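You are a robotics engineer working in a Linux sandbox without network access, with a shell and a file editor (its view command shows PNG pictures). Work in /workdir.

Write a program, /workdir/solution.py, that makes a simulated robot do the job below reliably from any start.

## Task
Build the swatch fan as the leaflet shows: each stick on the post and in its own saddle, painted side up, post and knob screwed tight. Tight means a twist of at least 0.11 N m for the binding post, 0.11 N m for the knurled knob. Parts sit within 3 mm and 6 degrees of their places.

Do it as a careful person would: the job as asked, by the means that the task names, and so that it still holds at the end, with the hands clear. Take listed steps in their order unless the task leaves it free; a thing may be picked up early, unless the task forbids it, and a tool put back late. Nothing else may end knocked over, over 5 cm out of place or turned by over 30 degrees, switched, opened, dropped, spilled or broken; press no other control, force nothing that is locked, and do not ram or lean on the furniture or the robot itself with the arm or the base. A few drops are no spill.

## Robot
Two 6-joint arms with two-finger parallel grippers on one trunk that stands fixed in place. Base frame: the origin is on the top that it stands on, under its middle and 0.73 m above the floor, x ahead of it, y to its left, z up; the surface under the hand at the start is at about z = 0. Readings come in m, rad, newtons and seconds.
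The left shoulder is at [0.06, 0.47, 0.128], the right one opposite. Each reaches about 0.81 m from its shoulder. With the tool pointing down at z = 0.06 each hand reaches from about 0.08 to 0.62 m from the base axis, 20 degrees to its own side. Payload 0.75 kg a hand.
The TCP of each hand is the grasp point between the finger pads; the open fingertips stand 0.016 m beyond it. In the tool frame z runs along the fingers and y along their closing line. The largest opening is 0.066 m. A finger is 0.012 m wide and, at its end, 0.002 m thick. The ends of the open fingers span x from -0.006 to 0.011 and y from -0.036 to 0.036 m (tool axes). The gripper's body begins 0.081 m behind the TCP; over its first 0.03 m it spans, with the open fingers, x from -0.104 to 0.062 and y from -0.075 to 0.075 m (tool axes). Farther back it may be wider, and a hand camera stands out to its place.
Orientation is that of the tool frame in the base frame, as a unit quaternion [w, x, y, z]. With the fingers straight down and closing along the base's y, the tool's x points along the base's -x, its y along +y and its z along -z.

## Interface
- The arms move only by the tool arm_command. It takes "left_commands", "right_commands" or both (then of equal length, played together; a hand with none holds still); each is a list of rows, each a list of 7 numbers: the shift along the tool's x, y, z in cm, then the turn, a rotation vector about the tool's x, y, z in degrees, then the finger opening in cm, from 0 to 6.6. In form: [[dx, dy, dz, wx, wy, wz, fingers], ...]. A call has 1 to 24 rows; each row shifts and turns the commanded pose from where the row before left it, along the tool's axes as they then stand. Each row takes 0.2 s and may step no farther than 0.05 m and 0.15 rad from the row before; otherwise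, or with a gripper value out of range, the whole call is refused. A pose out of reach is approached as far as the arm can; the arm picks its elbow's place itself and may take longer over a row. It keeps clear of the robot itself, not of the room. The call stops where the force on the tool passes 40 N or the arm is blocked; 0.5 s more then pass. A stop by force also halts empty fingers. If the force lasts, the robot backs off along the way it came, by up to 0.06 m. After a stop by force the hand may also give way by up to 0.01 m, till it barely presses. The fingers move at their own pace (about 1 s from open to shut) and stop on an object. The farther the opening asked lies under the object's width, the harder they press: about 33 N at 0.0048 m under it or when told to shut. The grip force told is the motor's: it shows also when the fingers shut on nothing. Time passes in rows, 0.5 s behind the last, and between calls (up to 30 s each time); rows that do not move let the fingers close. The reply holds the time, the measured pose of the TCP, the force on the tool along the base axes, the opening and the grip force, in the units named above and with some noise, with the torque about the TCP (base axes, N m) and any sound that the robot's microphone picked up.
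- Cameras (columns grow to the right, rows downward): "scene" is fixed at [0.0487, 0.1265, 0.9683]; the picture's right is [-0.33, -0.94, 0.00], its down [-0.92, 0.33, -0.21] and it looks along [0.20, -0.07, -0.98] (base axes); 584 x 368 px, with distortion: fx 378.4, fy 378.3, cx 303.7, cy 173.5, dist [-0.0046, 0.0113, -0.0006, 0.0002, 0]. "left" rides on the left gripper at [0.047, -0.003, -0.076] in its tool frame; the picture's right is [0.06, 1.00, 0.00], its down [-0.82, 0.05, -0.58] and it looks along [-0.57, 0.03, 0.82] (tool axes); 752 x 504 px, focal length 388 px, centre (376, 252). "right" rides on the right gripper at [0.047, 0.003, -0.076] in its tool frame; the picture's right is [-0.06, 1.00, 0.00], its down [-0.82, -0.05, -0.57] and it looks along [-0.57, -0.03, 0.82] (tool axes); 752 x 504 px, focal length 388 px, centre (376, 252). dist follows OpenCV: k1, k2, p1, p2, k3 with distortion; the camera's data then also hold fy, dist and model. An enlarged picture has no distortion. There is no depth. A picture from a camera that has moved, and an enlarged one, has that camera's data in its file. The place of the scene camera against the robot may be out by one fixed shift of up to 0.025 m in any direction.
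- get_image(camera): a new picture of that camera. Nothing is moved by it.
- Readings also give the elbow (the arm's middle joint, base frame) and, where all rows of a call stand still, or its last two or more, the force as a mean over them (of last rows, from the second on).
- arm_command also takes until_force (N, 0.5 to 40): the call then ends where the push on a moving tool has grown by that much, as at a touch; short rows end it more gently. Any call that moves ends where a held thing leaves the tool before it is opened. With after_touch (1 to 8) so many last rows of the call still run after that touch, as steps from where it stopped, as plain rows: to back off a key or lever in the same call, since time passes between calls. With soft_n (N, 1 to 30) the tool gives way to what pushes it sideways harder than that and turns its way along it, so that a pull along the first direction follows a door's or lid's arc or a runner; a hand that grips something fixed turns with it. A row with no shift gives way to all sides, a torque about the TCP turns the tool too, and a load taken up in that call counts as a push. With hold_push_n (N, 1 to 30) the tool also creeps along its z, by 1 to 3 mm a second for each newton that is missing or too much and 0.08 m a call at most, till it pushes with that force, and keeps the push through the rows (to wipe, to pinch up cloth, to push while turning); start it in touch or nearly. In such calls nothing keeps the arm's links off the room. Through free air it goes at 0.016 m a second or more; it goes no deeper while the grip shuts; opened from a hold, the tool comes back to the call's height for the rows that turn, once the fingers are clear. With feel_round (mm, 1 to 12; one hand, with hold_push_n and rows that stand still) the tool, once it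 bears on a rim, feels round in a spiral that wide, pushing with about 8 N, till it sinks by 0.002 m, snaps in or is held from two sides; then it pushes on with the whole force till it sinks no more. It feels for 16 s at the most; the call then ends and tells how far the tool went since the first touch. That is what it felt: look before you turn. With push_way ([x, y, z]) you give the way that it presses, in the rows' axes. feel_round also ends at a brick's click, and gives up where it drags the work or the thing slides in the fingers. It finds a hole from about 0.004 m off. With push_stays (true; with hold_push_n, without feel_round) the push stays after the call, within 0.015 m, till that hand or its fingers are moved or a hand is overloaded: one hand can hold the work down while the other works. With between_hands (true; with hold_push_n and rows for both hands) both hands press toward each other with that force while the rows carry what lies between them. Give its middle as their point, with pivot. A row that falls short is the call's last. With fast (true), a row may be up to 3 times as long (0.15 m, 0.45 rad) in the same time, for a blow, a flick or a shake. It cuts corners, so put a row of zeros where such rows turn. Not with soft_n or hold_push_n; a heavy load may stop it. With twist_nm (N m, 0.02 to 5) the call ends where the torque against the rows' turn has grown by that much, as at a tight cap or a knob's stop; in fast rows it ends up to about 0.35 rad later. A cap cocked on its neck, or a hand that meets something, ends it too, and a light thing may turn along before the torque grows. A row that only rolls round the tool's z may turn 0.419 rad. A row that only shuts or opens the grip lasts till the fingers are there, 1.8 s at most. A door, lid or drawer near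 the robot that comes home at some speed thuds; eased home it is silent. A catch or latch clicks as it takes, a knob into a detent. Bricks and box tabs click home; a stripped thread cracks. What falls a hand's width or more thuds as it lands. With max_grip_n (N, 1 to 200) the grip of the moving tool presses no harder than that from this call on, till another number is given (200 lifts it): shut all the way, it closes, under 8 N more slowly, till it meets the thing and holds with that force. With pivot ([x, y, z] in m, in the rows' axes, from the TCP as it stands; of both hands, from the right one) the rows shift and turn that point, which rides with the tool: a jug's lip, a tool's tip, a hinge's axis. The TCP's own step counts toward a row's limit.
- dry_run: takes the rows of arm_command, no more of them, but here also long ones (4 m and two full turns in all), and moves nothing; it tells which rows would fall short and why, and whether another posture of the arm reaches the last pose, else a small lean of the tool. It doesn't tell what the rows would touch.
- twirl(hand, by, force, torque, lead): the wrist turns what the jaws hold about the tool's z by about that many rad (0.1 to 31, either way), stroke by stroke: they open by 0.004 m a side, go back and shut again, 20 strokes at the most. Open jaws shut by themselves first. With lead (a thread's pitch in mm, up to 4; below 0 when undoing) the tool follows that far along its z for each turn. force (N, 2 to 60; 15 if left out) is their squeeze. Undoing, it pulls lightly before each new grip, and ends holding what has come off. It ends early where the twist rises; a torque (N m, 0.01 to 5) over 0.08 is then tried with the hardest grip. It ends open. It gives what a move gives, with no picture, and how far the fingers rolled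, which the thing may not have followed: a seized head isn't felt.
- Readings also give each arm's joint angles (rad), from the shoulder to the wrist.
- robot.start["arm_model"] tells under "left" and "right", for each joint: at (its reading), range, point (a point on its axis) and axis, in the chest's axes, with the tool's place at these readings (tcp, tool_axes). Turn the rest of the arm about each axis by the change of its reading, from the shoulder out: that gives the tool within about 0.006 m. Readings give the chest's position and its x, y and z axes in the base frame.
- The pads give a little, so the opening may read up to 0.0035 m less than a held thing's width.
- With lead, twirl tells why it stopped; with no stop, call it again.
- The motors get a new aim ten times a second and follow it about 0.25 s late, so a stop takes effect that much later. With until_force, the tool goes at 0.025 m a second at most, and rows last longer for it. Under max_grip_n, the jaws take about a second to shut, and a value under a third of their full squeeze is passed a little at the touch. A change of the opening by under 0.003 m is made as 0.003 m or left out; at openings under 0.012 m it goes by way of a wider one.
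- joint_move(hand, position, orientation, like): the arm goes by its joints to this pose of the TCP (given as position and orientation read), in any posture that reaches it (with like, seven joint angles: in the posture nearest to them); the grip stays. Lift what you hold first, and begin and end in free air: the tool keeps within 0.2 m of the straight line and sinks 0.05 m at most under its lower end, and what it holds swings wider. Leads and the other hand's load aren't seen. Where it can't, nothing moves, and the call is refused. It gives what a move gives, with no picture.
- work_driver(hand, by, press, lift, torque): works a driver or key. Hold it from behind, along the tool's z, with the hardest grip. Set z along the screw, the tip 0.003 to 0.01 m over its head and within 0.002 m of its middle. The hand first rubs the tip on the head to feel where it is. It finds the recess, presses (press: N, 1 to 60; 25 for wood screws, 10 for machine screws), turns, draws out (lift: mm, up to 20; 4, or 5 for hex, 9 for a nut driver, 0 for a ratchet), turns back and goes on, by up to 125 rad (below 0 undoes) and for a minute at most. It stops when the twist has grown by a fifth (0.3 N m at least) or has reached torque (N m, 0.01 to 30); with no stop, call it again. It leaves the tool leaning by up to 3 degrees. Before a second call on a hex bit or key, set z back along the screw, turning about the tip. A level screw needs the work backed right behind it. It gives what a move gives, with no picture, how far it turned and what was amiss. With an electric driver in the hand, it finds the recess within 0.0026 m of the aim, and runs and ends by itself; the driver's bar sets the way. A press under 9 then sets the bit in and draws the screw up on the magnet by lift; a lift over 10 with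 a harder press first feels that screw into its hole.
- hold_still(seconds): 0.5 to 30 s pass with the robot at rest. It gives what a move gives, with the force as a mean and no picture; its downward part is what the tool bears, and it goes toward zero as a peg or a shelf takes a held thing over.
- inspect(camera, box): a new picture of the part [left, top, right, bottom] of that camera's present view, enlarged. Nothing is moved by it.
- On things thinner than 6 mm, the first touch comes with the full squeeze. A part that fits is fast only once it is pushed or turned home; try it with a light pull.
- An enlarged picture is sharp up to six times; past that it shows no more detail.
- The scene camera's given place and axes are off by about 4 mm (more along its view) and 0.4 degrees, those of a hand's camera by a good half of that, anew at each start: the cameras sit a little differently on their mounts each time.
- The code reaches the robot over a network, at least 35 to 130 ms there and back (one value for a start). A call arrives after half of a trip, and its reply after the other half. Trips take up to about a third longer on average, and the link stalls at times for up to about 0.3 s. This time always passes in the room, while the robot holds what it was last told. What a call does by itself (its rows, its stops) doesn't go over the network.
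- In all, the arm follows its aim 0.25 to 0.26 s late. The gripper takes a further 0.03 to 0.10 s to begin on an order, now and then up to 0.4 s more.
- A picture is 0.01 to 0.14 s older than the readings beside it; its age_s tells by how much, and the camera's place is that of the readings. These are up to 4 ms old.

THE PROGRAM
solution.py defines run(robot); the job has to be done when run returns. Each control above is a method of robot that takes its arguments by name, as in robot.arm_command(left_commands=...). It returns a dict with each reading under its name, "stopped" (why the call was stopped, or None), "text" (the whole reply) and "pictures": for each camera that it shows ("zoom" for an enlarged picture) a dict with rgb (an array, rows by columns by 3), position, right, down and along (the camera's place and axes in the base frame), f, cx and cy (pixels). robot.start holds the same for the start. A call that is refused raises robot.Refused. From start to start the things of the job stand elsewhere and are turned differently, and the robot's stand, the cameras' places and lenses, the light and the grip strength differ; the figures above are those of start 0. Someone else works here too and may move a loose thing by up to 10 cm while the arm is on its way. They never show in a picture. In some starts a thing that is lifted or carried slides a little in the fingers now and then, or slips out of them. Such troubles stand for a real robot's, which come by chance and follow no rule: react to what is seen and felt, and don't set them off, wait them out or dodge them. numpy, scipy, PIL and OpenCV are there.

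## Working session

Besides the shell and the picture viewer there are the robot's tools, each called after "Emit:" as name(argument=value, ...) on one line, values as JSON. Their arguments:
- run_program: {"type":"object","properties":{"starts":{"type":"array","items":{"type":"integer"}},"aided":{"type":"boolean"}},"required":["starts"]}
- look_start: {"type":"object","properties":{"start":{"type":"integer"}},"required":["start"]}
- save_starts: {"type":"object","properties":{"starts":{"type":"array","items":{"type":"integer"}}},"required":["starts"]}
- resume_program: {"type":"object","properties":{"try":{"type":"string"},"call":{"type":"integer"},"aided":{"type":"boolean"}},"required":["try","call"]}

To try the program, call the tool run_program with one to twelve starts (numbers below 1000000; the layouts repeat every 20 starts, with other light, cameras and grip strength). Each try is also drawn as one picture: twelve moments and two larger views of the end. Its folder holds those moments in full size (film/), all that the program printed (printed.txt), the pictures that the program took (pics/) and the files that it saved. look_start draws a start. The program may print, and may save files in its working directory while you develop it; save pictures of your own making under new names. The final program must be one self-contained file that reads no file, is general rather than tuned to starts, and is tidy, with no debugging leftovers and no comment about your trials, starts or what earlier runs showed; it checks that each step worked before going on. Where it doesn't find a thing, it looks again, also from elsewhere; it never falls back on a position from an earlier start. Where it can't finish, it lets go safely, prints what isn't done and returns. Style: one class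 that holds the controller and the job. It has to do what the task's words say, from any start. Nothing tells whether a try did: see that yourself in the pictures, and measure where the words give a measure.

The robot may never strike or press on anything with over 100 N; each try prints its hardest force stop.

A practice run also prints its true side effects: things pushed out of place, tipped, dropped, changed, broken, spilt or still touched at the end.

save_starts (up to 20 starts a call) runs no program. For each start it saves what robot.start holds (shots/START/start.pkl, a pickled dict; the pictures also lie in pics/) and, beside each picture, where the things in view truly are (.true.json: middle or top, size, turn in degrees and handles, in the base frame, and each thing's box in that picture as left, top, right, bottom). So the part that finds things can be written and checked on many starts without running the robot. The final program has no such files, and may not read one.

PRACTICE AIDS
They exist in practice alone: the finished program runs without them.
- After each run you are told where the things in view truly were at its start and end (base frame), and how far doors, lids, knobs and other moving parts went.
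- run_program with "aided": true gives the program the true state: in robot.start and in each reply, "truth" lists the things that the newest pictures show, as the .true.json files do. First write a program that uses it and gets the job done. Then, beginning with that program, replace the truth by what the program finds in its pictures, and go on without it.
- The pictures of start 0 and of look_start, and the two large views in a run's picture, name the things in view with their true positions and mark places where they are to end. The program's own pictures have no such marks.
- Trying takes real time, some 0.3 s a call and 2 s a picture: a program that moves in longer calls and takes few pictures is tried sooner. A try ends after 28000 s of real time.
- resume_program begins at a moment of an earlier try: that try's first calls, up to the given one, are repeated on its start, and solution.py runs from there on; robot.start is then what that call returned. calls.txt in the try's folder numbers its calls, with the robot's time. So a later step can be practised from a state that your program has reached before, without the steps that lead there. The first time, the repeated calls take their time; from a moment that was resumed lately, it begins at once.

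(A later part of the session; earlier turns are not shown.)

```bash
cd /workdir/dev; cat p3_arm.py p4_job.py
```

```text
# ------------------------------------------------------------------ the arms

JOINTS = [0, 1, 3, 4, 5, 6]                                    # the third reading is no joint
FRICTION = 1e-3 * np.array([5, 0.3, 1, 2, 1.2, 5.6])           # rad that a joint trails its aim,
LOAD_FRICTION = 1e-3 * np.array([0, 1.6, 1.85, 0, 0, 0])       # and so much more for each N m on it
SOFTNESS = 1e-3 * np.array([0, 2.75, 2.7, 10, 6.3, 0])         # rad that it gives for each N m
# How large the faults of the readings may be: each joint's zero and its bending under weight,
# the place of the arm's foot, and the place of the tool on the wrist.
FAULT_SIZES = np.r_[[0.04] * 6, 1e-6, [0.01] * 4, 1e-6, [3 * MM] * 3, [0.008] * 3, [2 * MM] * 3, [0.008] * 3]


def make_arm(name, start):
    model, picture = start["arm_model"][name], start["pictures"][name]
    chest = from_axes(start["chest position"], start["chest axes"])
    axes = np.array(model["axis"])[JOINTS] @ chest[:3, :3].T
    tool = chest @ from_axes(model["tcp"], model["tool_axes"])
    camera = from_axes(picture["position"], [picture[k] for k in ("right", "down", "along")])
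    zero, points = np.array(model["at"])[JOINTS], apply(chest, model["point"])[JOINTS]
    return SimpleNamespace(name=name, side=1 if name == "left" else -1, zero=zero, tool=tool,
                           axes=axes / norm(axes)[:, None], points=points, spin=np.sign(axes[5] @ tool[:3, 2]),
                           wrist=apply(inverse(tool), points[4]), reach=norm(np.diff(points[[1, 2, 4]], axis=0)).sum(),
                           limits=np.array(model["range"])[JOINTS], mount=inverse(tool) @ camera,
                           faults=np.zeros(len(FAULT_SIZES)), q=zero, aim=zero, jaws=OPEN, opening=OPEN, twist=0.0)


def chain(arm, q):
    """The tool's pose as the robot reckons it, its Jacobian, and gravity's torque at each joint."""
    T, axes, points = np.eye(4), np.zeros((6, 3)), np.zeros((6, 3))
    for k in range(6):
        axes[k], points[k] = T[:3, :3] @ arm.axes[k], apply(T, arm.points[k])
        joint = pose(turn=arm.axes[k] * (q[k] - arm.zero[k]))
        joint[:3, 3] = arm.points[k] - joint[:3, :3] @ arm.points[k]
        T = T @ joint
    T = T @ arm.tool
    centres = np.array([(points[1] + 2 * points[2]) / 3, (points[2] + points[4]) / 2, apply(T, (-0.01, 0, -0.11))])
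    borne = np.array([0.8, 0.75, 0.85]) * (np.arange(6)[:, None] <= [1, 2, 5])
    moments = borne @ centres - borne.sum(1)[:, None] * points
    torque = 9.81 * (axes[:, 1] * moments[:, 0] - axes[:, 0] * moments[:, 1])
    return T, np.vstack([cross(axes, T[:3, 3] - points).T, axes.T]), torque


def true_pose(arm, q, faults=None):
    """Where the tool really is when the joints read q."""
    zero, bend, foot, wrist = np.split(arm.faults if faults is None else faults, 4)
    return nudged(nudged(np.eye(4), foot) @ chain(arm, q + zero + bend * chain(arm, q)[2])[0], wrist)


def posture_for(arm, T, near=None):
    """The joint readings that put the tool at T, or None where the arm cannot do that with ease."""
    q = near
    if q is None:
        def bearing(v):
            return np.arctan2(v[1], v[0])
        swing = bearing(T[:3, 3] - 0.2 * T[:3, 2] - arm.points[0]) - bearing(arm.points[4] - arm.points[0])
        q = np.array([arm.zero[0] + arm.axes[0, 2] * wrapped(swing), 0.3, 1.3, 0, 1.5, 0])
        q[5] = arm.spin * yaw_of(inverse(chain(arm, q)[0]) @ T)
    if norm(apply(T, arm.wrist) - arm.points[1]) > arm.reach + 0.03:
        return None
    for _ in range(25):
        miss, jacobian = base_step(true_pose(arm, q), T), chain(arm, q)[1]
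        if abs(miss).max() < 3e-5:
            q = np.r_[q[:5], wrapped(q[5])]
            inside = (q > arm.limits[:, 0] + 0.02).all() and (q < arm.limits[:, 1] - 0.02).all()
            return q if inside and q[2] > STRAIGHTEST_ELBOW and q[4] > STRAIGHTEST_WRIST else None
        step = np.linalg.solve(jacobian.T @ jacobian + 1e-6 * np.eye(6), jacobian.T @ miss)
        q = q + step * min(1, 0.4 / abs(step).max())
    return None


def rows_between(arm, aims, pace):
    """Rows that take the command through these joint aims, at most pace metres at a time."""
    rows = []
    for first, last in zip(aims, aims[1:]):
        count = 1
        while True:
            poses = [chain(arm, q)[0] for q in np.linspace(first, last, count + 1)]
            steps = np.array([local_step(A, B) for A, B in zip(poses, poses[1:])])
            excess = max(norm(steps[:, :3]).max() / pace, norm(steps[:, 3:]).max() / 0.14)
            if excess <= 1:
                break
            count = int(np.ceil(count * excess))
        rows += [[*(step[:3] * 100), *(step[3:] / DEG), arm.jaws * 100] for step in steps]
    return [[float(number) for number in row] for row in rows]


def hand_spheres(opening):
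    """Spheres (x, y, z, radius) that cover the fingers, their rail, the camera, its bracket and the wrist."""
    side = opening / 2 / MM
    half = [(0, side + 1.5, 12, 3), (6, side + 1.5, 12, 3), (-1, side + 2.5, 4, 4.5), (7, side + 2.5, 4, 4.5),
            (2, side + 7, -10, 13), (0, side + 12, -40, 22), (0, 50, -96, 24), (0, 18, -96, 24),
            (50, 0, -88, 18), (-50, 0, -124, 28), (-80, 0, -124, 28), (0, 0, -150, 38), (0, 0, -200, 40)]
    return MM * np.vstack([half, np.array(half) * (1, -1, 1, 1)])


def room_for_hand(T, opening, columns):
    """The gap between a hand at T and the table or the nearest of these columns (x, y, top, radius)."""
    spheres = hand_spheres(opening)
    centres, radii = apply(T, spheres[:, :3]), spheres[:, 3]
    beside = np.maximum(norm(centres[:, None, :2] - columns[:, :2]) - columns[:, 3], 0)
    gaps = np.hypot(beside, np.maximum(centres[:, None, 2] - columns[:, 2], 0)).min(1) - radii
    bulky = radii > 15 * MM
    return min(np.where(bulky | (gaps < 0), gaps, gaps + 10 * MM).min(), (centres[:, 2] - radii)[bulky].min() + 10 * MM)


class SwatchFan:
    """Controls both arms and builds the fan."""

    def __init__(self, robot):
        self.robot = robot
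        self.troubles = Setback, robot.Refused, ValueError, LookupError, cv2.error
        self.arms = [make_arm(name, robot.start) for name in ("left", "right")]
        self.stand = None
        self.loose, self.built, self.unseen = {}, [], list(NAILS)
        self.carried = self.mounted = None
        self.must_survey = False
        self.marks, self.clutter = np.zeros((0, 2)), np.zeros((0, 2))
        self.chance = np.random.default_rng(0)
        self.note(robot.start)

    # -------------------------------------------------------------- readings and moves

    def note(self, reply):
        """Take in a reply's readings; the fine reading of the pose sharpens those of the joints."""
        for arm in self.arms:
            q = np.array(reply[arm.name + "_joint angles"])[JOINTS]
            w, x, y, z = reply[arm.name + "_orientation"]
            read = pose(reply[arm.name + "_position"], Rotation.from_quat([x, y, z, w]).as_rotvec())
            T, jacobian, _ = chain(arm, q)
            weighted = jacobian.T * np.repeat([36, 1], 3)
            arm.q = q + np.linalg.solve(weighted @ jacobian + np.eye(6), weighted @ base_step(T, read))
            arm.hand = true_pose(arm, arm.q)
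            arm.opening, arm.twist = reply[arm.name + "_opening"], reply[arm.name + "_ft_torque"][2]
        return reply

    def send(self, arm, rows, **options):
        """Play the rows; tells why the robot stopped short of their end, or None."""
        for first in range(0, len(rows), 24):
            reply = self.note(self.robot.arm_command(**{arm.name + "_commands": rows[first:first + 24]}, **options))
            if any(w in reply['text'].split('truth')[0] for w in ('thud', 'crack', 'click', 'sound', 'heard')): print('  SOUND', [l for l in reply['text'].split('\n') if not l.startswith(('left', 'right', 'time', 'chest', 'truth'))])  #D
            if "out of reach" in reply["text"]:
                print([l for l in reply['text'].split('\n') if 'out of reach' in l])  #D
                self.reset_aim(arm)
                raise Setback(f"the {arm.name} arm fell short")
            if reply["stopped"]:
                arm.aim = arm.q
                self.reset_aim(arm)
                print('  stop:', reply["stopped"][:75], reply[arm.name + "_ft_force"], reply[arm.name + "_ft_torque"])  #D
                if not {"until_force", "twist_nm"} & set(options) or "left the tool" in reply["stopped"]:
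                    raise Setback(reply["stopped"])
                return reply["stopped"]
        return None

    @staticmethod
    def aim_for(arm, q, way=0):
        """The joint aim that brings the arm to rest at q when its joints come from this way."""
        torque = chain(arm, q)[2]
        return q + (FRICTION + LOAD_FRICTION * abs(torque)) * way - SOFTNESS * torque

    def reset_aim(self, arm, q=None):
        """Tell the robot outright what it should aim at, so that rows start from a known pose."""
        aim = self.aim_for(arm, arm.q if q is None else q)
        T = chain(arm, aim)[0]
        x, y, z, w = Rotation.from_matrix(T[:3, :3]).as_quat().tolist()
        with suppress(self.robot.Refused):
            self.note(self.robot.joint_move(hand=arm.name, position=T[:3, 3].tolist(), orientation=[w, x, y, z],
                                            like=np.insert(aim, 2, 0).tolist()))
            arm.aim = aim

    def drive(self, arm, postures, pace=0.04, **options):
        """Move the joints through these postures, making up for their friction and sag.

        A slow move first takes up the joints' slack, so that they all set off together."""
        ways = np.clip(np.diff([arm.q, *postures], axis=0) / 0.002, -1, 1)
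        aims = [self.aim_for(arm, q, way) for q, way in zip(postures, ways)]
        taut = self.aim_for(arm, arm.q, ways[0]) if pace < 0.015 and not options else arm.aim
        rows = rows_between(arm, [arm.aim, taut], 0.04) * (taut is not arm.aim) + rows_between(arm, [taut, *aims], pace)
        arm.aim = aims[-1]
        return self.send(arm, rows, **options)

    def line(self, arm, T, pace=0.02, **options):
        """Move the tool to T along a straight line."""
        step, start = base_step(arm.hand, T), arm.hand
        count = int(max(norm(step[:3]) / 0.01, norm(step[3:]) / 0.1)) + 1
        postures = [arm.q]
        for share in np.arange(1, count + 1) / count:
            between = pose(start[:3, 3] + share * step[:3], share * step[3:]) @ pose(-start[:3, 3]) @ start
            postures.append(posture_for(arm, between, postures[-1]))
            if postures[-1] is None:
                raise Setback(f"the {arm.name} arm cannot reach along a line")
        return self.drive(arm, postures[1:], pace, **options)

    def travel(self, arm, goal):
        """Go to this posture with the tool on a straight line, turning it as the joints allow."""
        start, end = arm.hand[:3, 3], true_pose(arm, goal)[:3, 3]
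        count = int(norm(end - start) / 0.1 + abs(goal - arm.q).max() / 0.8) + 1
        postures = []
        for share in np.arange(1, count) / count:
            q = arm.q + share * (goal - arm.q)
            T = true_pose(arm, q)
            T[:3, 3] = start + share * (end - start)
            straightened = posture_for(arm, T, q)
            postures.append(q if straightened is None or abs(straightened - q).max() > 1 else straightened)
        return self.drive(arm, postures + [goal])

    @staticmethod
    def above(arm, q, height=CLEAR_HEIGHT):
        """The posture that has the tool as at q but up at this height, drawn in if it is out of reach there."""
        T = true_pose(arm, q)
        T[2, 3] = max(T[2, 3], height)
        inwards = np.r_[arm.points[0, :2] - T[:2, 3], 0]
        postures = (posture_for(arm, pose(share * inwards) @ T, q) for share in np.arange(0, 0.3, 0.02))
        return next((posture for posture in postures if posture is not None), q)

    def rise(self, arm):
        if arm.hand[2, 3] < CLEAR_HEIGHT - 0.01:
            self.travel(arm, self.above(arm, arm.q))

    def go(self, arm, T):
        """Bring the tool to T from above, with the other arm out of the way."""
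        goal = posture_for(arm, T)
        if goal is None:
            raise Setback(f"the {arm.name} arm cannot reach the place")
        self.park(self.arms[arm is self.arms[0]])
        self.rise(arm)
        self.travel(arm, self.above(arm, goal))
        if T[2, 3] < CLEAR_HEIGHT:
            self.travel(arm, goal)
        if norm(arm.hand[:3, 3] - T[:3, 3]) > 0.025:
            raise Setback(f"the {arm.name} arm fell short")
        self.reset_aim(arm)

    def settle(self, arm, T, within=0.6 * MM):
        """Correct the tool's pose in small moves till it rests at T, asking a little less each time."""
        for tolerance in within * (1 + np.arange(10) / 8):
            miss = base_step(arm.hand, T)
            if norm(miss * (1, 1, 0.6, 0.05, 0.05, 0.05)) < tolerance:
                return
            self.line(arm, T)
            arm.aim = arm.aim - 0.3 * np.linalg.solve(chain(arm, arm.q)[1], base_step(arm.hand, T))

    def touch_down(self, arm, T, force=9):
        """Go down towards T till something stops the tool; tells how far above T that was."""
        for _ in range(4):
            before = arm.hand[2, 3]
            if not self.line(arm, T, pace=0.002, until_force=force):
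                break
            if before - arm.hand[2, 3] < 0.7 * MM:
                break
        return arm.hand[2, 3] - T[2, 3]

    def roll(self, arm, goal, step, lead=0.0, **options):
        """Turn the tool about its own axis till the wrist is at this angle, advancing by lead in each turn."""
        angle = goal - arm.spin * arm.aim[5]
        count, advance = int(abs(angle) / step) + 1, lead * angle / (2 * np.pi)
        T, jacobian, _ = chain(arm, arm.aim)
        arm.aim = arm.aim + np.linalg.solve(jacobian, np.r_[advance * T[:3, 2], angle * T[:3, 2]])
        if options: print('  roll', round(angle, 2), 'from', round(arm.q[5], 2))  #D
        return self.send(arm, [[0, 0, advance * 100 / count, 0, 0, angle / count / DEG, arm.jaws * 100]] * count, **options)

    def jaws(self, arm, opening):
        arm.jaws = min(opening, OPEN)
        self.send(arm, [[0] * 6 + [arm.jaws * 100]])

    def look(self, arm):
        picture = self.robot.get_image(camera=arm.name)["pictures"][arm.name]
        return self.view_of(arm, picture, arm.q, arm.opening)

    @staticmethod
    def view_of(arm, picture, q, opening):
        hand = true_pose(arm, q)
        view = make_view(picture, hand @ arm.mount, [apply(hand, o) for o in both_fingers(FINGER_OUTLINE, opening)])
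        view.source = picture, q, opening
        return view

    def park(self, arm):
        home = hand_pose((0.25, 0.42 * arm.side, 0.3), 0)
        if norm(arm.hand[:3, 3] - home[:3, 3]) > 0.03:
            self.rise(arm)
            with suppress(Setback):
                self.travel(arm, posture_for(arm, home))
            if norm(arm.hand[:3, 3] - home[:3, 3]) > 0.03:
                self.reset_aim(arm, posture_for(arm, home))
            if norm(arm.hand[:3, 3] - home[:3, 3]) > 0.03:
                raise Setback(f"the {arm.name} arm cannot get out of the way")

    # -------------------------------------------------------------- calibration

    def survey_poses(self, arm):
        """Postures high over the table from which the hand's camera sees it all, a little different each time."""
        shift = self.chance.uniform(-0.03, 0.03, 2) * self.must_survey
        plan = [(0.25, 0.16, -90), (0.2, 0.3, -90), (0.28, 0.04, -90), (0.16, 0.2, 0), (0.3, 0.24, 0),
                (0.2, 0.2, -150), (0.2, 0.14, 60), (0.22, 0.29, 150)]
        poses = [hand_pose((x + shift[0], (y + shift[1]) * arm.side, 0.3), yaw * DEG * arm.side, -20 * DEG) for x, y, yaw in plan]
        return [q for q in (posture_for(arm, T) for T in poses) if q is not None]

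    def survey_with(self, arm):
        """This hand's pictures of the whole table."""
        self.park(self.arms[arm is self.arms[0]])
        self.rise(arm)
        views = []
        for q in self.survey_poses(arm):
            self.travel(arm, q)
            views.append(self.look(arm))
        return views

    def find_mount(self, arm, views):
        """Find where the camera really sits on the hand, from the fingers' edges in its pictures."""
        found = []
        for picture, _, opening in (view.source for view in views):
            edges = along_lines(np.concatenate(both_fingers(FINGER_EDGES, opening)), 0.7 * MM)
            view = make_view(picture, np.eye(4), [])
            fit = fit_edges(view, inverse(arm.mount), edges, inverse(arm.mount), [2.5 * MM] * 3 + [0.15 * DEG] * 3,
                            (12, 8, 5, 3, 2, 1.5, 1, 0.7))
            found.append(local_step(arm.mount, inverse(fit.T)))
        arm.mount = nudged(arm.mount, np.median(found, 0))

    def learn_faults(self, sightings):
        """Fit both arms' faults and the stand's place to where the cameras have seen the stand."""
        size = len(FAULT_SIZES)

        def misses(x):
            out = [x[:-3]]
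            for arm, q, seen in sightings:
                faults = FAULT_SIZES * x[:size] if arm is self.arms[0] else FAULT_SIZES * x[size:-3]
                miss = local_step(at(x[-3], x[-2], 0, x[-1]), true_pose(arm, q, faults) @ arm.mount @ seen)
                miss = miss / np.repeat([0.5 * MM, 0.15 * DEG], 3) / max(1, norm(seen[:3, 3]) / 0.2) ** 1.5
                out.append(miss / (1 + miss @ miss / 50) ** 0.25)
            return np.concatenate(out)

        guess = np.r_[np.concatenate([arm.faults / FAULT_SIZES for arm in self.arms]),
                      self.stand[:2, 3], yaw_of(self.stand)]
        x = least_squares(misses, guess, x_scale=np.r_[np.ones(2 * size), 0.01, 0.01, 0.02], ftol=1e-3, max_nfev=12).x
        self.stand = at(x[-3], x[-2], 0, x[-1])
        for arm, faults in zip(self.arms, np.split(x[:-3], 2)):
            arm.faults = FAULT_SIZES * faults
            arm.hand = true_pose(arm, arm.q)

    def stand_poses(self, arm, count=9):
        """Postures, as unlike each other as can be, from which the camera looks at the stand."""
        middle = apply(self.stand, (0.03, 0, 0.02))
        choice = []
        for yaw, height, lean, roll in np.random.default_rng(0).uniform((-125, 0.13, -20, -12), (125, 0.19, 28, 12), (150, 4)):
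            T = hand_pose((0, 0, height), yaw * DEG, lean * DEG) @ pose(turn=(roll * DEG, 0, 0))
            camera = T @ arm.mount
            sight = camera[:3, :3] @ (0, 0.08, 1)
            T[:3, 3] += middle - camera[:3, 3] - sight * (middle[2] - camera[2, 3]) / sight[2]
            hand = apply(T, [(0, 0, 0), (0, 0, -0.2)])
            if norm(hand[:, :2]).min() > 0.16 and hand[:, 0].max() < middle[0] + 0.06 and norm(T[:3, 3] - middle) < 0.26:
                choice.append(posture_for(arm, T))
        choice = np.array([q for q in choice if q is not None]).reshape(-1, 6)
        chosen = [arm.q]
        for _ in range(min(count, len(choice))):
            unlike = norm((choice[:, None] - chosen) * [1, 1, 1, 2, 1, 0.6]).min(1)
            chosen.append(choice[unlike.argmax()])
        return sorted(chosen[1:], key=lambda q: q[5])

    def sight_stand(self, arm, q):
        """Look at the stand from this posture; gives the fit."""
        self.travel(arm, q)
        view = self.look(arm)
        fit = hunt_stand(view, self.stand)
        print(arm.name, round(fit.score, 2), fit.count, (local_step(self.stand, fit.T) / np.repeat([MM, DEG], 3)).round(1))  #D
        fit.seen = inverse(view.camera) @ fit.T
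        return fit

    def first_sighting(self, arm, views):
        """Search the views for the stand; gives the posture, and the stand's pose as the camera saw it."""
        for view in (self.view_of(arm, *view.source) for view in views):
            rough = [fit_shape(view, STAND, T, [30 * MM] * 3 + [10 * DEG] * 3, 20 * MM, level=False)
                     for T in scan(table_map([view], PLATE_TOP, 4 * MM), STAND[:1], np.arange(0, 360, 6) * DEG, 4)]
            fit = hunt_stand(view, best(rough).T) if rough else None
            print('first', arm.name, [round(r.score, 2) for r in rough], fit.score, fit.count)  #D
            if fit and fit.score > 0.45 and fit.count > 150:
                if self.stand is None:
                    self.stand = at(*fit.T[:2, 3], 0, yaw_of(fit.T))
                return view.source[1], inverse(view.camera) @ fit.T
        raise Setback("the stand is nowhere to be seen")

    def calibrate(self):
        """Survey the table, find the stand, and learn from it how far the arms' readings are out."""
        self.stand = None
        for arm in self.arms:
            arm.faults = np.zeros(len(FAULT_SIZES))
            self.reset_aim(arm)
            self.park(arm)
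        sightings, survey = [], []
        for arm in self.arms:
            views = self.survey_with(arm)
            self.find_mount(arm, views)
            survey += [(arm, view.source) for view in views]
            sightings.append((arm, *self.first_sighting(arm, views)))
            self.learn_faults(sightings)
            for q in self.stand_poses(arm):
                fit = self.sight_stand(arm, q)
                if fit.score > 0.45:
                    sightings.append((arm, arm.q, fit.seen))
                    self.learn_faults(sightings)
            self.travel(arm, self.survey_poses(arm)[0])
            self.park(arm)
            if sum(sighting[0] is arm for sighting in sightings) < 5:
                raise Setback(f"the {arm.name} camera has lost sight of the stand")
        fit = self.sight_stand(*sightings[1][:2])
        if fit.score < 0.45 or norm(local_step(self.stand, fit.T)[:3]) > 8 * MM:
            raise Setback("the stand has been moved")
        self.take_stock([self.view_of(arm, *source) for arm, source in survey])
```

```bash
cd /workdir/dev; sed -n 1,300p p5_build.py
```

```text
    # -------------------------------------------------------------- what is where

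    def fan_shape(self):
        """The stand with all that has been built on it."""
        return STAND + [solid for name in self.built for solid in placed(*FAN[name])]

    def columns(self, without=None, later=False):
        """Upright cylinders (x, y, top, radius) round the robot's feet, the fan and the other loose parts.

        With later, they stand as they will when the turn of the part that is left out has come."""
        columns = [(0, 0, 1, 0.048), (*self.stand[:2, 3], STUD_TOP, 0.003), (*apply(self.stand, (0.02, 0, 0))[:2], PLATE_TOP, 0.05)]
        columns += [(*arm.points[0, :2], *size) for arm in self.arms for size in ((0.05, 0.115), (0.25, 0.07))]
        columns += [(*apply(self.stand @ saddle, (0.078, 0, 0.007)), 0.01) for saddle in SADDLES]
        parts = {name: (part.shape, part.T) for name, part in self.loose.items() if name != without}
        for name in list(FAN)[:list(FAN).index(without)] if later else self.built:
            parts[name] = FAN[name][0], self.stand @ FAN[name][1]
        return np.vstack([columns, *(columns_round(shape, T) for shape, T in parts.values())])

    def find_stand(self, views):
        """Check that the stand is where it was, and search for it if it is not."""
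        sight = confirm(views, self.fan_shape(), self.stand, 8 * MM)
        if sight.score < 0.45:
            guesses = scan(table_map(views, PLATE_TOP, 4 * MM), STAND[:1], np.arange(0, 360, 6) * DEG, 8)
            sight = max([sight] + [confirm(views, self.fan_shape(), T, 15 * MM) for T in guesses], key=lambda s: s.score)
        if sight.score > 0.4 and norm(local_step(self.stand, sight.T) * (1, 1, 0, 0, 0, 0.1)) > 4 * MM:
            self.stand = at(*sight.T[:2, 3], 0, yaw_of(sight.T))

    def find_loose_parts(self, plan, views):
        """Search for the loose parts; any that is not found may still be where it last lay."""
        names, before = [name for name in FAN if name not in self.built], self.loose
        fitted = [self.stand @ FAN[name][1] for name in self.built if name in NAILS]
        self.loose = find_sticks(views, [name for name in names if name in NAILS], fitted)
        self.loose.update(find_small_parts(plan, views, names, self.columns()[:, :3]))
        for name in before.keys() - self.loose.keys():
            sight = confirm(views, before[name].shape, before[name].T, 6 * MM)
            if sight.score > 0.4:
                self.loose[name] = sight

    def take_stock(self, views):
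        """Find the stand, the parts that are still loose, and whatever else takes up room on the table."""
        self.find_stand(views)
        plan = table_map(views, 11 * MM, 2 * MM)
        self.find_loose_parts(plan, views)
        self.must_survey = False
        known = self.columns()
        self.marks = plan.points[::2, ::2, :2][plan.odd[::2, ::2] > 0.2]
        crowded = plan.points[::6, ::6, :2][cv2.GaussianBlur(plan.odd, (0, 0), 5)[::6, ::6] > 0.2]
        self.clutter = crowded[(norm(crowded[:, None] - known[:, :2]) - known[:, 3]).min(1) > 28 * MM]
        for part in self.loose.values():  #D
            part.views = []  #D
        print('stock', {n: (p.T[:3, 3] * 1e3).round().tolist() + [round(yaw_of(p.T) / DEG), round(float(p.score), 2)] for n, p in self.loose.items()})  #D

    def survey_if_need_be(self):
        if self.must_survey:
            self.take_stock([view for arm in self.arms for view in self.survey_with(arm)])

    # -------------------------------------------------------------- choosing how to move a part

    def merit(self, arm, T, opening, columns):
        """How well the arm can work at T and just above it: up to 20, and minus infinity if it cannot."""
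        if gap(T[:3, 3], self.stand[:3, 3]) < 0.02:
            columns = columns[norm(columns[:, :2] - self.stand[:2, 3]) > 0.07]
        room = room_for_hand(T, opening, columns)
        q = posture_for(arm, T) if room > 0 else None
        raised = None if q is None else posture_for(arm, at(z=HOVER) @ T, q)
        if raised is None:
            return -np.inf
        if len(self.clutter):
            room = min(room, 0.02 + room_for_hand(T, opening, np.c_[self.clutter, np.tile((0.12, 0), (len(self.clutter), 1))]))
        ease = np.array([raised[2] - STRAIGHTEST_ELBOW, q[4] - STRAIGHTEST_WRIST, *np.minimum(q - arm.limits[:, 0], arm.limits[:, 1] - q)])
        return min(room / MM, 20) - np.maximum(12 - ease / DEG, 0).sum() - 0.5 * abs(q[5]) - self.chance.uniform(0, 1)

    def best_of(self, arm, poses, grip, opening, columns):
        merits = [self.merit(arm, T @ grip, opening, columns) for T in poses]
        return max(merits), poses[np.argmax(merits)]

    def plan(self, name, grips, places, later=False, squeeze=0.0):
        """The best arm, grip and place for moving a loose part; the merit is that of both ends together.

        With squeeze the fingers open less and may push that far against what lies beside the part."""
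        part, columns = self.loose[name], self.columns(name, later)
        columns[columns[:, 2] < 0.03, 3] -= squeeze
        spare = max(JAW_ROOM - 3 * squeeze, 4 * MM)
        plan = SimpleNamespace(merit=-np.inf, name=name, shape=part.shape)
        for arm in self.arms if places else []:
            for drawback, grip in grips:
                width = width_in(part.shape, grip)
                taking, source = self.best_of(arm, all_turns(part.shape, part.T), grip, width + spare, columns)
                if taking + 20 - drawback > plan.merit:
                    putting, place = self.best_of(arm, places, grip, width + spare, columns)
                    if taking + putting - drawback > plan.merit:
                        vars(plan).update(merit=taking + putting - drawback, arm=arm, grip=grip, source=source, place=place,
                                          width=width, opening=width + spare)
        print('plan', name, plan.merit > -np.inf and (plan.arm.name, round(plan.merit, 1), 'lean', round(np.arctan2(plan.grip[0, 2], -plan.grip[2, 2]) / DEG), 'place', (plan.place[:3, 3] * 1e3).round(), round(yaw_of(plan.place @ plan.grip @ FINGERS_DOWN) / DEG), 'from', round(yaw_of(plan.source @ plan.grip @ FINGERS_DOWN) / DEG)))  #D
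        return plan

    def next_step(self, name, shape, T):
        """The grips (each with its drawback) and the places for the step that this part needs next."""
        if shape is LYING_POST:
            return ([(0, pinch(45 * MM, -35 * DEG, 0.8 * MM)), (3, pinch(45 * MM, -28 * DEG, 0.8 * MM))],
                    [at(z=1 * MM) @ spot @ pitched(6 * DEG) @ inverse(LYING) for spot in self.handy_places(name, POST)])
        seat = self.stand @ FAN[name][1]
        if shape is STICK:
            seat[2, 3] = max(seat[2, 3] + 5 * MM, 45 * MM)
            return stick_grips(on_rest=abs(T[2, 3] - REST_TOP) < 5 * MM), [seat]
        return round_grips((0, 15, 30)) if shape is COLLAR else [(0, SCREW_GRIP)], all_turns(shape, seat)

    def free_places(self, name, shape, count=10):
        """Poses on the bare table, near the stand and well apart, in which a part of this shape has room."""
        columns = np.vstack([self.columns(name), self.columns(name, later=True)])
        x, y = np.meshgrid(np.arange(0.06, 0.5, 0.005), np.arange(-0.4, 0.4, 0.005), indexing="ij")
        grid = np.dstack([x, y])
        room = np.minimum(cKDTree(self.marks).query(grid)[0], (norm(grid[:, :, None] - columns[:, :2]) - columns[:, 3]).min(2))
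        room = np.pad(room[1:-1, 1:-1], 1)
        half = 64 * MM if shape is STICK else 34 * MM if shape is LYING_POST else 0
        yaws = np.arange(0, 360, 20 if half else 360) * DEG
        axes = np.linspace(-half, half, 13)[:, None, None] * np.c_[np.cos(yaws), np.sin(yaws)]
        cells = np.clip(np.round((grid[:, :, None, None] + axes - grid[0, 0]) / 0.005).astype(int), 0, np.subtract(x.shape, 1))
        room = room[cells[..., 0], cells[..., 1]].min(2)
        fits = room > (18 if shape is STICK else 26) * MM
        liking = np.minimum(room.max(2), 0.045) - norm(grid - self.stand[:2, 3]) / 10
        spots, places = [], []
        for cell in sorted(map(tuple, np.argwhere(fits.any(2))), key=lambda cell: -liking[cell]):
            if len(spots) < count and all(norm(grid[cell] - spot) > 0.045 for spot in spots):
                spots.append(grid[cell])
                places += [at(*grid[cell], 0, yaw) @ at(-half) for yaw in yaws[fits[cell]]]
        return places

    def handy_places(self, name, shape):
        """Free places from which one of the arms could do the part's next step."""
        grips, places = self.next_step(name, shape, np.eye(4))
        columns, opening = self.columns(name, later=True), width_in(shape, grips[0][1]) + JAW_ROOM
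        able = [(self.best_of(arm, places, grip, opening, columns)[0] - drawback, arm, grip)
                for arm in self.arms for drawback, grip in grips if places]
        able = sorted(able, key=lambda option: -option[0])[:3]
        return [T for place in self.free_places(name, shape)
                if any(putting + self.merit(arm, T @ grip, opening, columns) > GOOD_PLAN + 4
                       for putting, arm, grip in able if putting > 0 for T in all_turns(shape, place))
                for T in all_turns(shape, place)]

    def plan_relay(self, name, places, must):
        """Plan to put a part down in one of these places; if it must be, squeeze the fingers in to take it."""
        part = self.loose[name]
        if part.shape is LYING_POST:
            grips = [(abs(lean) / 10, pinch(38 * MM, lean * DEG, 0.8 * MM, yaw)) for lean in (0, -20, 20, -35, 35) for yaw in (0, np.pi)]
        elif part.shape is STICK:
            grips = stick_grips(on_rest=False, places=(0, 30, 55, 75))
        else:
            grips = round_grips((0, 15, 30, 45))
        for squeeze in (0, 1.5, 3, 6):
            plan = self.plan(name, grips, places, squeeze=squeeze * MM)
            if plan.merit > -np.inf or not must:
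                break
        return plan

    # -------------------------------------------------------------- taking and putting down

    def locate(self, plan, T, off_by):
        """Look at the part that is expected at T, and give its pose."""
        view = plan.view = self.look(plan.arm)
        turns = (0, -6, 6, -12, 12) if plan.shape is LYING_POST else (0,)
        fit = best(fit_shape(view, plan.shape, T @ at(yaw=turn * DEG), level(5 * MM, 4 * MM, 4 * DEG), off_by) for turn in turns)
        if plan.shape is STICK and fit.score < 0.58:
            tilted = best(fit_shape(view, STICK, T @ at(60 * MM) @ pitched(pitch * DEG) @ at(-60 * MM),
                                    [5 * MM] * 3 + [5 * DEG] * 3, off_by) for pitch in (-10, -5, 0, 5, 10))
            fit = tilted if tilted.score > fit.score + 0.05 else fit
        print(' locate', plan.name, round(fit.score, 2), fit.count, local_step(T, fit.T) / U6, fit.doubt[:3] / MM, 'z', round(fit.T[2, 3] / MM, 1))  #D
        REC.log[-1]['fits'] = [('lying' if plan.shape is LYING_POST else plan.name, fit.T)]  #D
        if fit.score < (0.32 if plan.name == "post" else 0.4):
            raise Setback(f"the {plan.name} is not where it was")
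        if plan.shape is STICK and in_sight(view, project(view, apply(fit.T, NAIL_POINTS))).all():
            unlike = dict(zip(NAILS, misfits(view, fit.T)))
            print('  colour', round(unlike[plan.name], 2), min(unlike, key=unlike.get), round(min(unlike.values()), 2))  #D
            if unlike[plan.name] > min(unlike.values()) + 0.2:
                raise Setback(f"another stick lies where the {plan.name} one was")
        return fit.T

    def take(self, plan):
        """Pick the part up as planned, and note in the plan where it lay and how it is held."""
        arm, T = plan.arm, plan.source
        self.go(arm, at(z=HOVER) @ T @ plan.grip)
        T = self.locate(plan, T, 12 * MM)
        self.line(arm, at(z=20 * MM) @ T @ plan.grip)
        T = self.locate(plan, T, 3 * MM)
        self.jaws(arm, plan.opening)
        if lowest_corner(T @ plan.grip) < 7 * MM:
            self.line(arm, at(z=7 * MM) @ T @ plan.grip)
            self.touch_down(arm, at(z=-9 * MM) @ T @ plan.grip)
            print(' table at', round(lowest_corner(arm.hand) * 1e3, 1), 'seen', round(T[2, 3] * 1e3, 1))  #D
            T = at(z=lowest_corner(arm.hand) + max(lowest_corner(plan.grip), 0) - lowest_corner(T @ plan.grip)) @ T
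        self.line(arm, T @ plan.grip, pace=0.01)
        self.settle(arm, T @ plan.grip, 1.0 * MM)
        if plan.shape is STICK and T[2, 3] < 5 * MM:
            self.line(arm, at(z=-1.5 * MM) @ T @ plan.grip, pace=0.002)     # keep the fingertips on the table
        self.jaws(arm, 0)
        print(' gripped', plan.name, arm.opening, local_step(T @ plan.grip, arm.hand) / U6)  #D
        self.check_grip(plan)
        askew = local_step(inverse(plan.grip), inverse(arm.hand) @ T) * (1, 0, 1, 0, 1, plan.shape is STICK)
        plan.source, plan.held, self.carried = T, nudged(inverse(plan.grip), askew), plan
        on_post = gap(T[:3, 3], self.stand[:3, 3]) < 6 * MM
        self.line(arm, at(z=POST_TOP + 5 * MM - T[2, 3] if on_post else 25 * MM) @ arm.hand, pace=0.003 if on_post else 0.01)

    @staticmethod
    def check_grip(plan):
        if not -4 * MM < plan.arm.opening - plan.width < 2 * MM:
            raise Setback(f"the {plan.name} is not between the fingers")

    def let_go(self, plan):
        self.jaws(plan.arm, plan.opening)
        self.line(plan.arm, at(z=HOVER / 2) @ plan.arm.hand)
        self.jaws(plan.arm, OPEN)

    def set_down(self, plan):
        """Put the held part on the table at the planned place and draw back; gives its pose."""
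        arm = plan.arm
        grip = plan.place @ inverse(plan.held)
        self.go(arm, at(z=15 * MM) @ grip)
        if arm.opening < 2 * MM:
            raise Setback(f"the {plan.name} has slipped out")
        self.touch_down(arm, at(z=-8 * MM) @ grip)
        print(' set down', base_step(grip, arm.hand) / U6)  #D
        rest, self.carried = arm.hand @ plan.held, None
        self.jaws(arm, plan.opening)
        if plan.name == "post":
            self.jaws(arm, 50 * MM)
        self.line(arm, at(z=0.02) @ arm.hand @ at(z=-0.03 if plan.name == "post" else 0))
        self.rise(arm)
        self.jaws(arm, OPEN)
        return rest

    def relay(self, plan):
        """Move a loose part to another place on the table."""
        if plan.merit == -np.inf:
            raise Setback(f"the {plan.name} is out of reach")
        self.take(plan)
        rest = self.set_down(plan)
        self.loose[plan.name].T = at(*rest[:2, 3], 0, yaw_of(rest))

    def lies_face_down(self, name):
        """Look at a stick from close above; tells whether its painted side is down."""
        part = self.loose[name]
        plan = self.plan(name, STICK_VIEWS, [part.T])
        if plan.merit == -np.inf:
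            raise Setback(f"the {name} is out of reach")
        self.go(plan.arm, part.T @ plan.grip)
        part.T = self.locate(plan, part.T, 12 * MM)
        return face_down(plan.view, part.T)

    def turn_over(self, name):
        """Move a stick to a free place, stand it on its nail there, and lay it down on its other side."""
        part, columns = self.loose[name], self.columns(name)

        def merit(arm, T):
            return min(self.merit(arm, T @ TURN_OVER[k], 30 * MM, columns) for k in (0, 3, 5, 7))

        places = self.free_places(name, STICK)
        merits = [max(merit(arm, T) for arm in self.arms) for T in places]
        self.relay(self.plan_relay(name, [T for T, m in zip(places, merits) if m > max(merits) - 8], True))
        arm = max(self.arms, key=lambda arm: merit(arm, part.T))
        print('turn', arm.name, round(merit(arm, part.T), 1), np.sort(merits)[-6:])  #D
        plan = SimpleNamespace(name=name, shape=STICK, arm=arm, grip=TURN_OVER[0], source=part.T, opening=30 * MM,
                               width=width_in(STICK, TURN_OVER[0]))
        self.take(plan)
        for tool in TURN_OVER[1:4]:
            self.line(arm, plan.source @ tool)
        self.carried = None
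        for tool in TURN_OVER[4:]:
            self.line(arm, plan.source @ tool, pace=0.006)
        self.let_go(plan)
        part.T = at(*apply(plan.source, (128 * MM, 0, 0))[:2], 0, yaw_of(plan.source) + np.pi)

    # -------------------------------------------------------------- building

    def find_fan(self, view, guess, off_by, screens, turns=(0,)):
        """The stand's pose in the picture; where it fits badly, it may have been turned or pushed."""
        def attempt(turn, reach):
            return fit_shape(view, self.fan_shape(), guess @ at(yaw=turn * DEG), [4 * MM] * 3 + [0.4 * DEG] * 2 + [2 * DEG], reach, screens)

        fan = best(attempt(turn, off_by) for turn in turns)
        if fan.score < 0.4:
            fan = best([fan] + [attempt(turn, 15 * MM) for turn in range(-12, 13, 4)])
        print('  fan', round(fan.score, 2), fan.count, local_step(guess, fan.T) / U6)  #D
        if fan.score < 0.3:
            raise Setback("the stand is not where it was")
        return fan.T

    def observe(self, plan, off_by=3 * MM):
        """Find both the held part and the fan in one picture; gives the part's offset from the line it is to go down."""
        self.check_grip(plan)
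        view = self.look(plan.arm)
        part = fit_held(view, plan.shape, plan.arm.hand @ plan.held)
        slid = local_step(plan.arm.hand @ plan.held, part.T)  #D
        if part.score < 0.25:
            raise Setback(f"the {plan.name} has shifted in the fingers")
        plan.stand = self.find_fan(view, plan.stand, off_by, placed(plan.shape, part.T))
        plan.held = inverse(plan.arm.hand) @ part.T
        REC.log[-1]['fits'] = [(plan.name, part.T), (list(self.built), plan.stand)]  #D
        print(' sight', plan.name, round(part.score, 2), 'slid', slid / U6, 'rel', local_step(plan.stand @ at(z=STUD_TOP if plan.shape is POST else POST_TOP, yaw=yaw_of(plan.line)), part.T) / U6)  #D
        return local_step(plan.stand @ plan.line, part.T)
```

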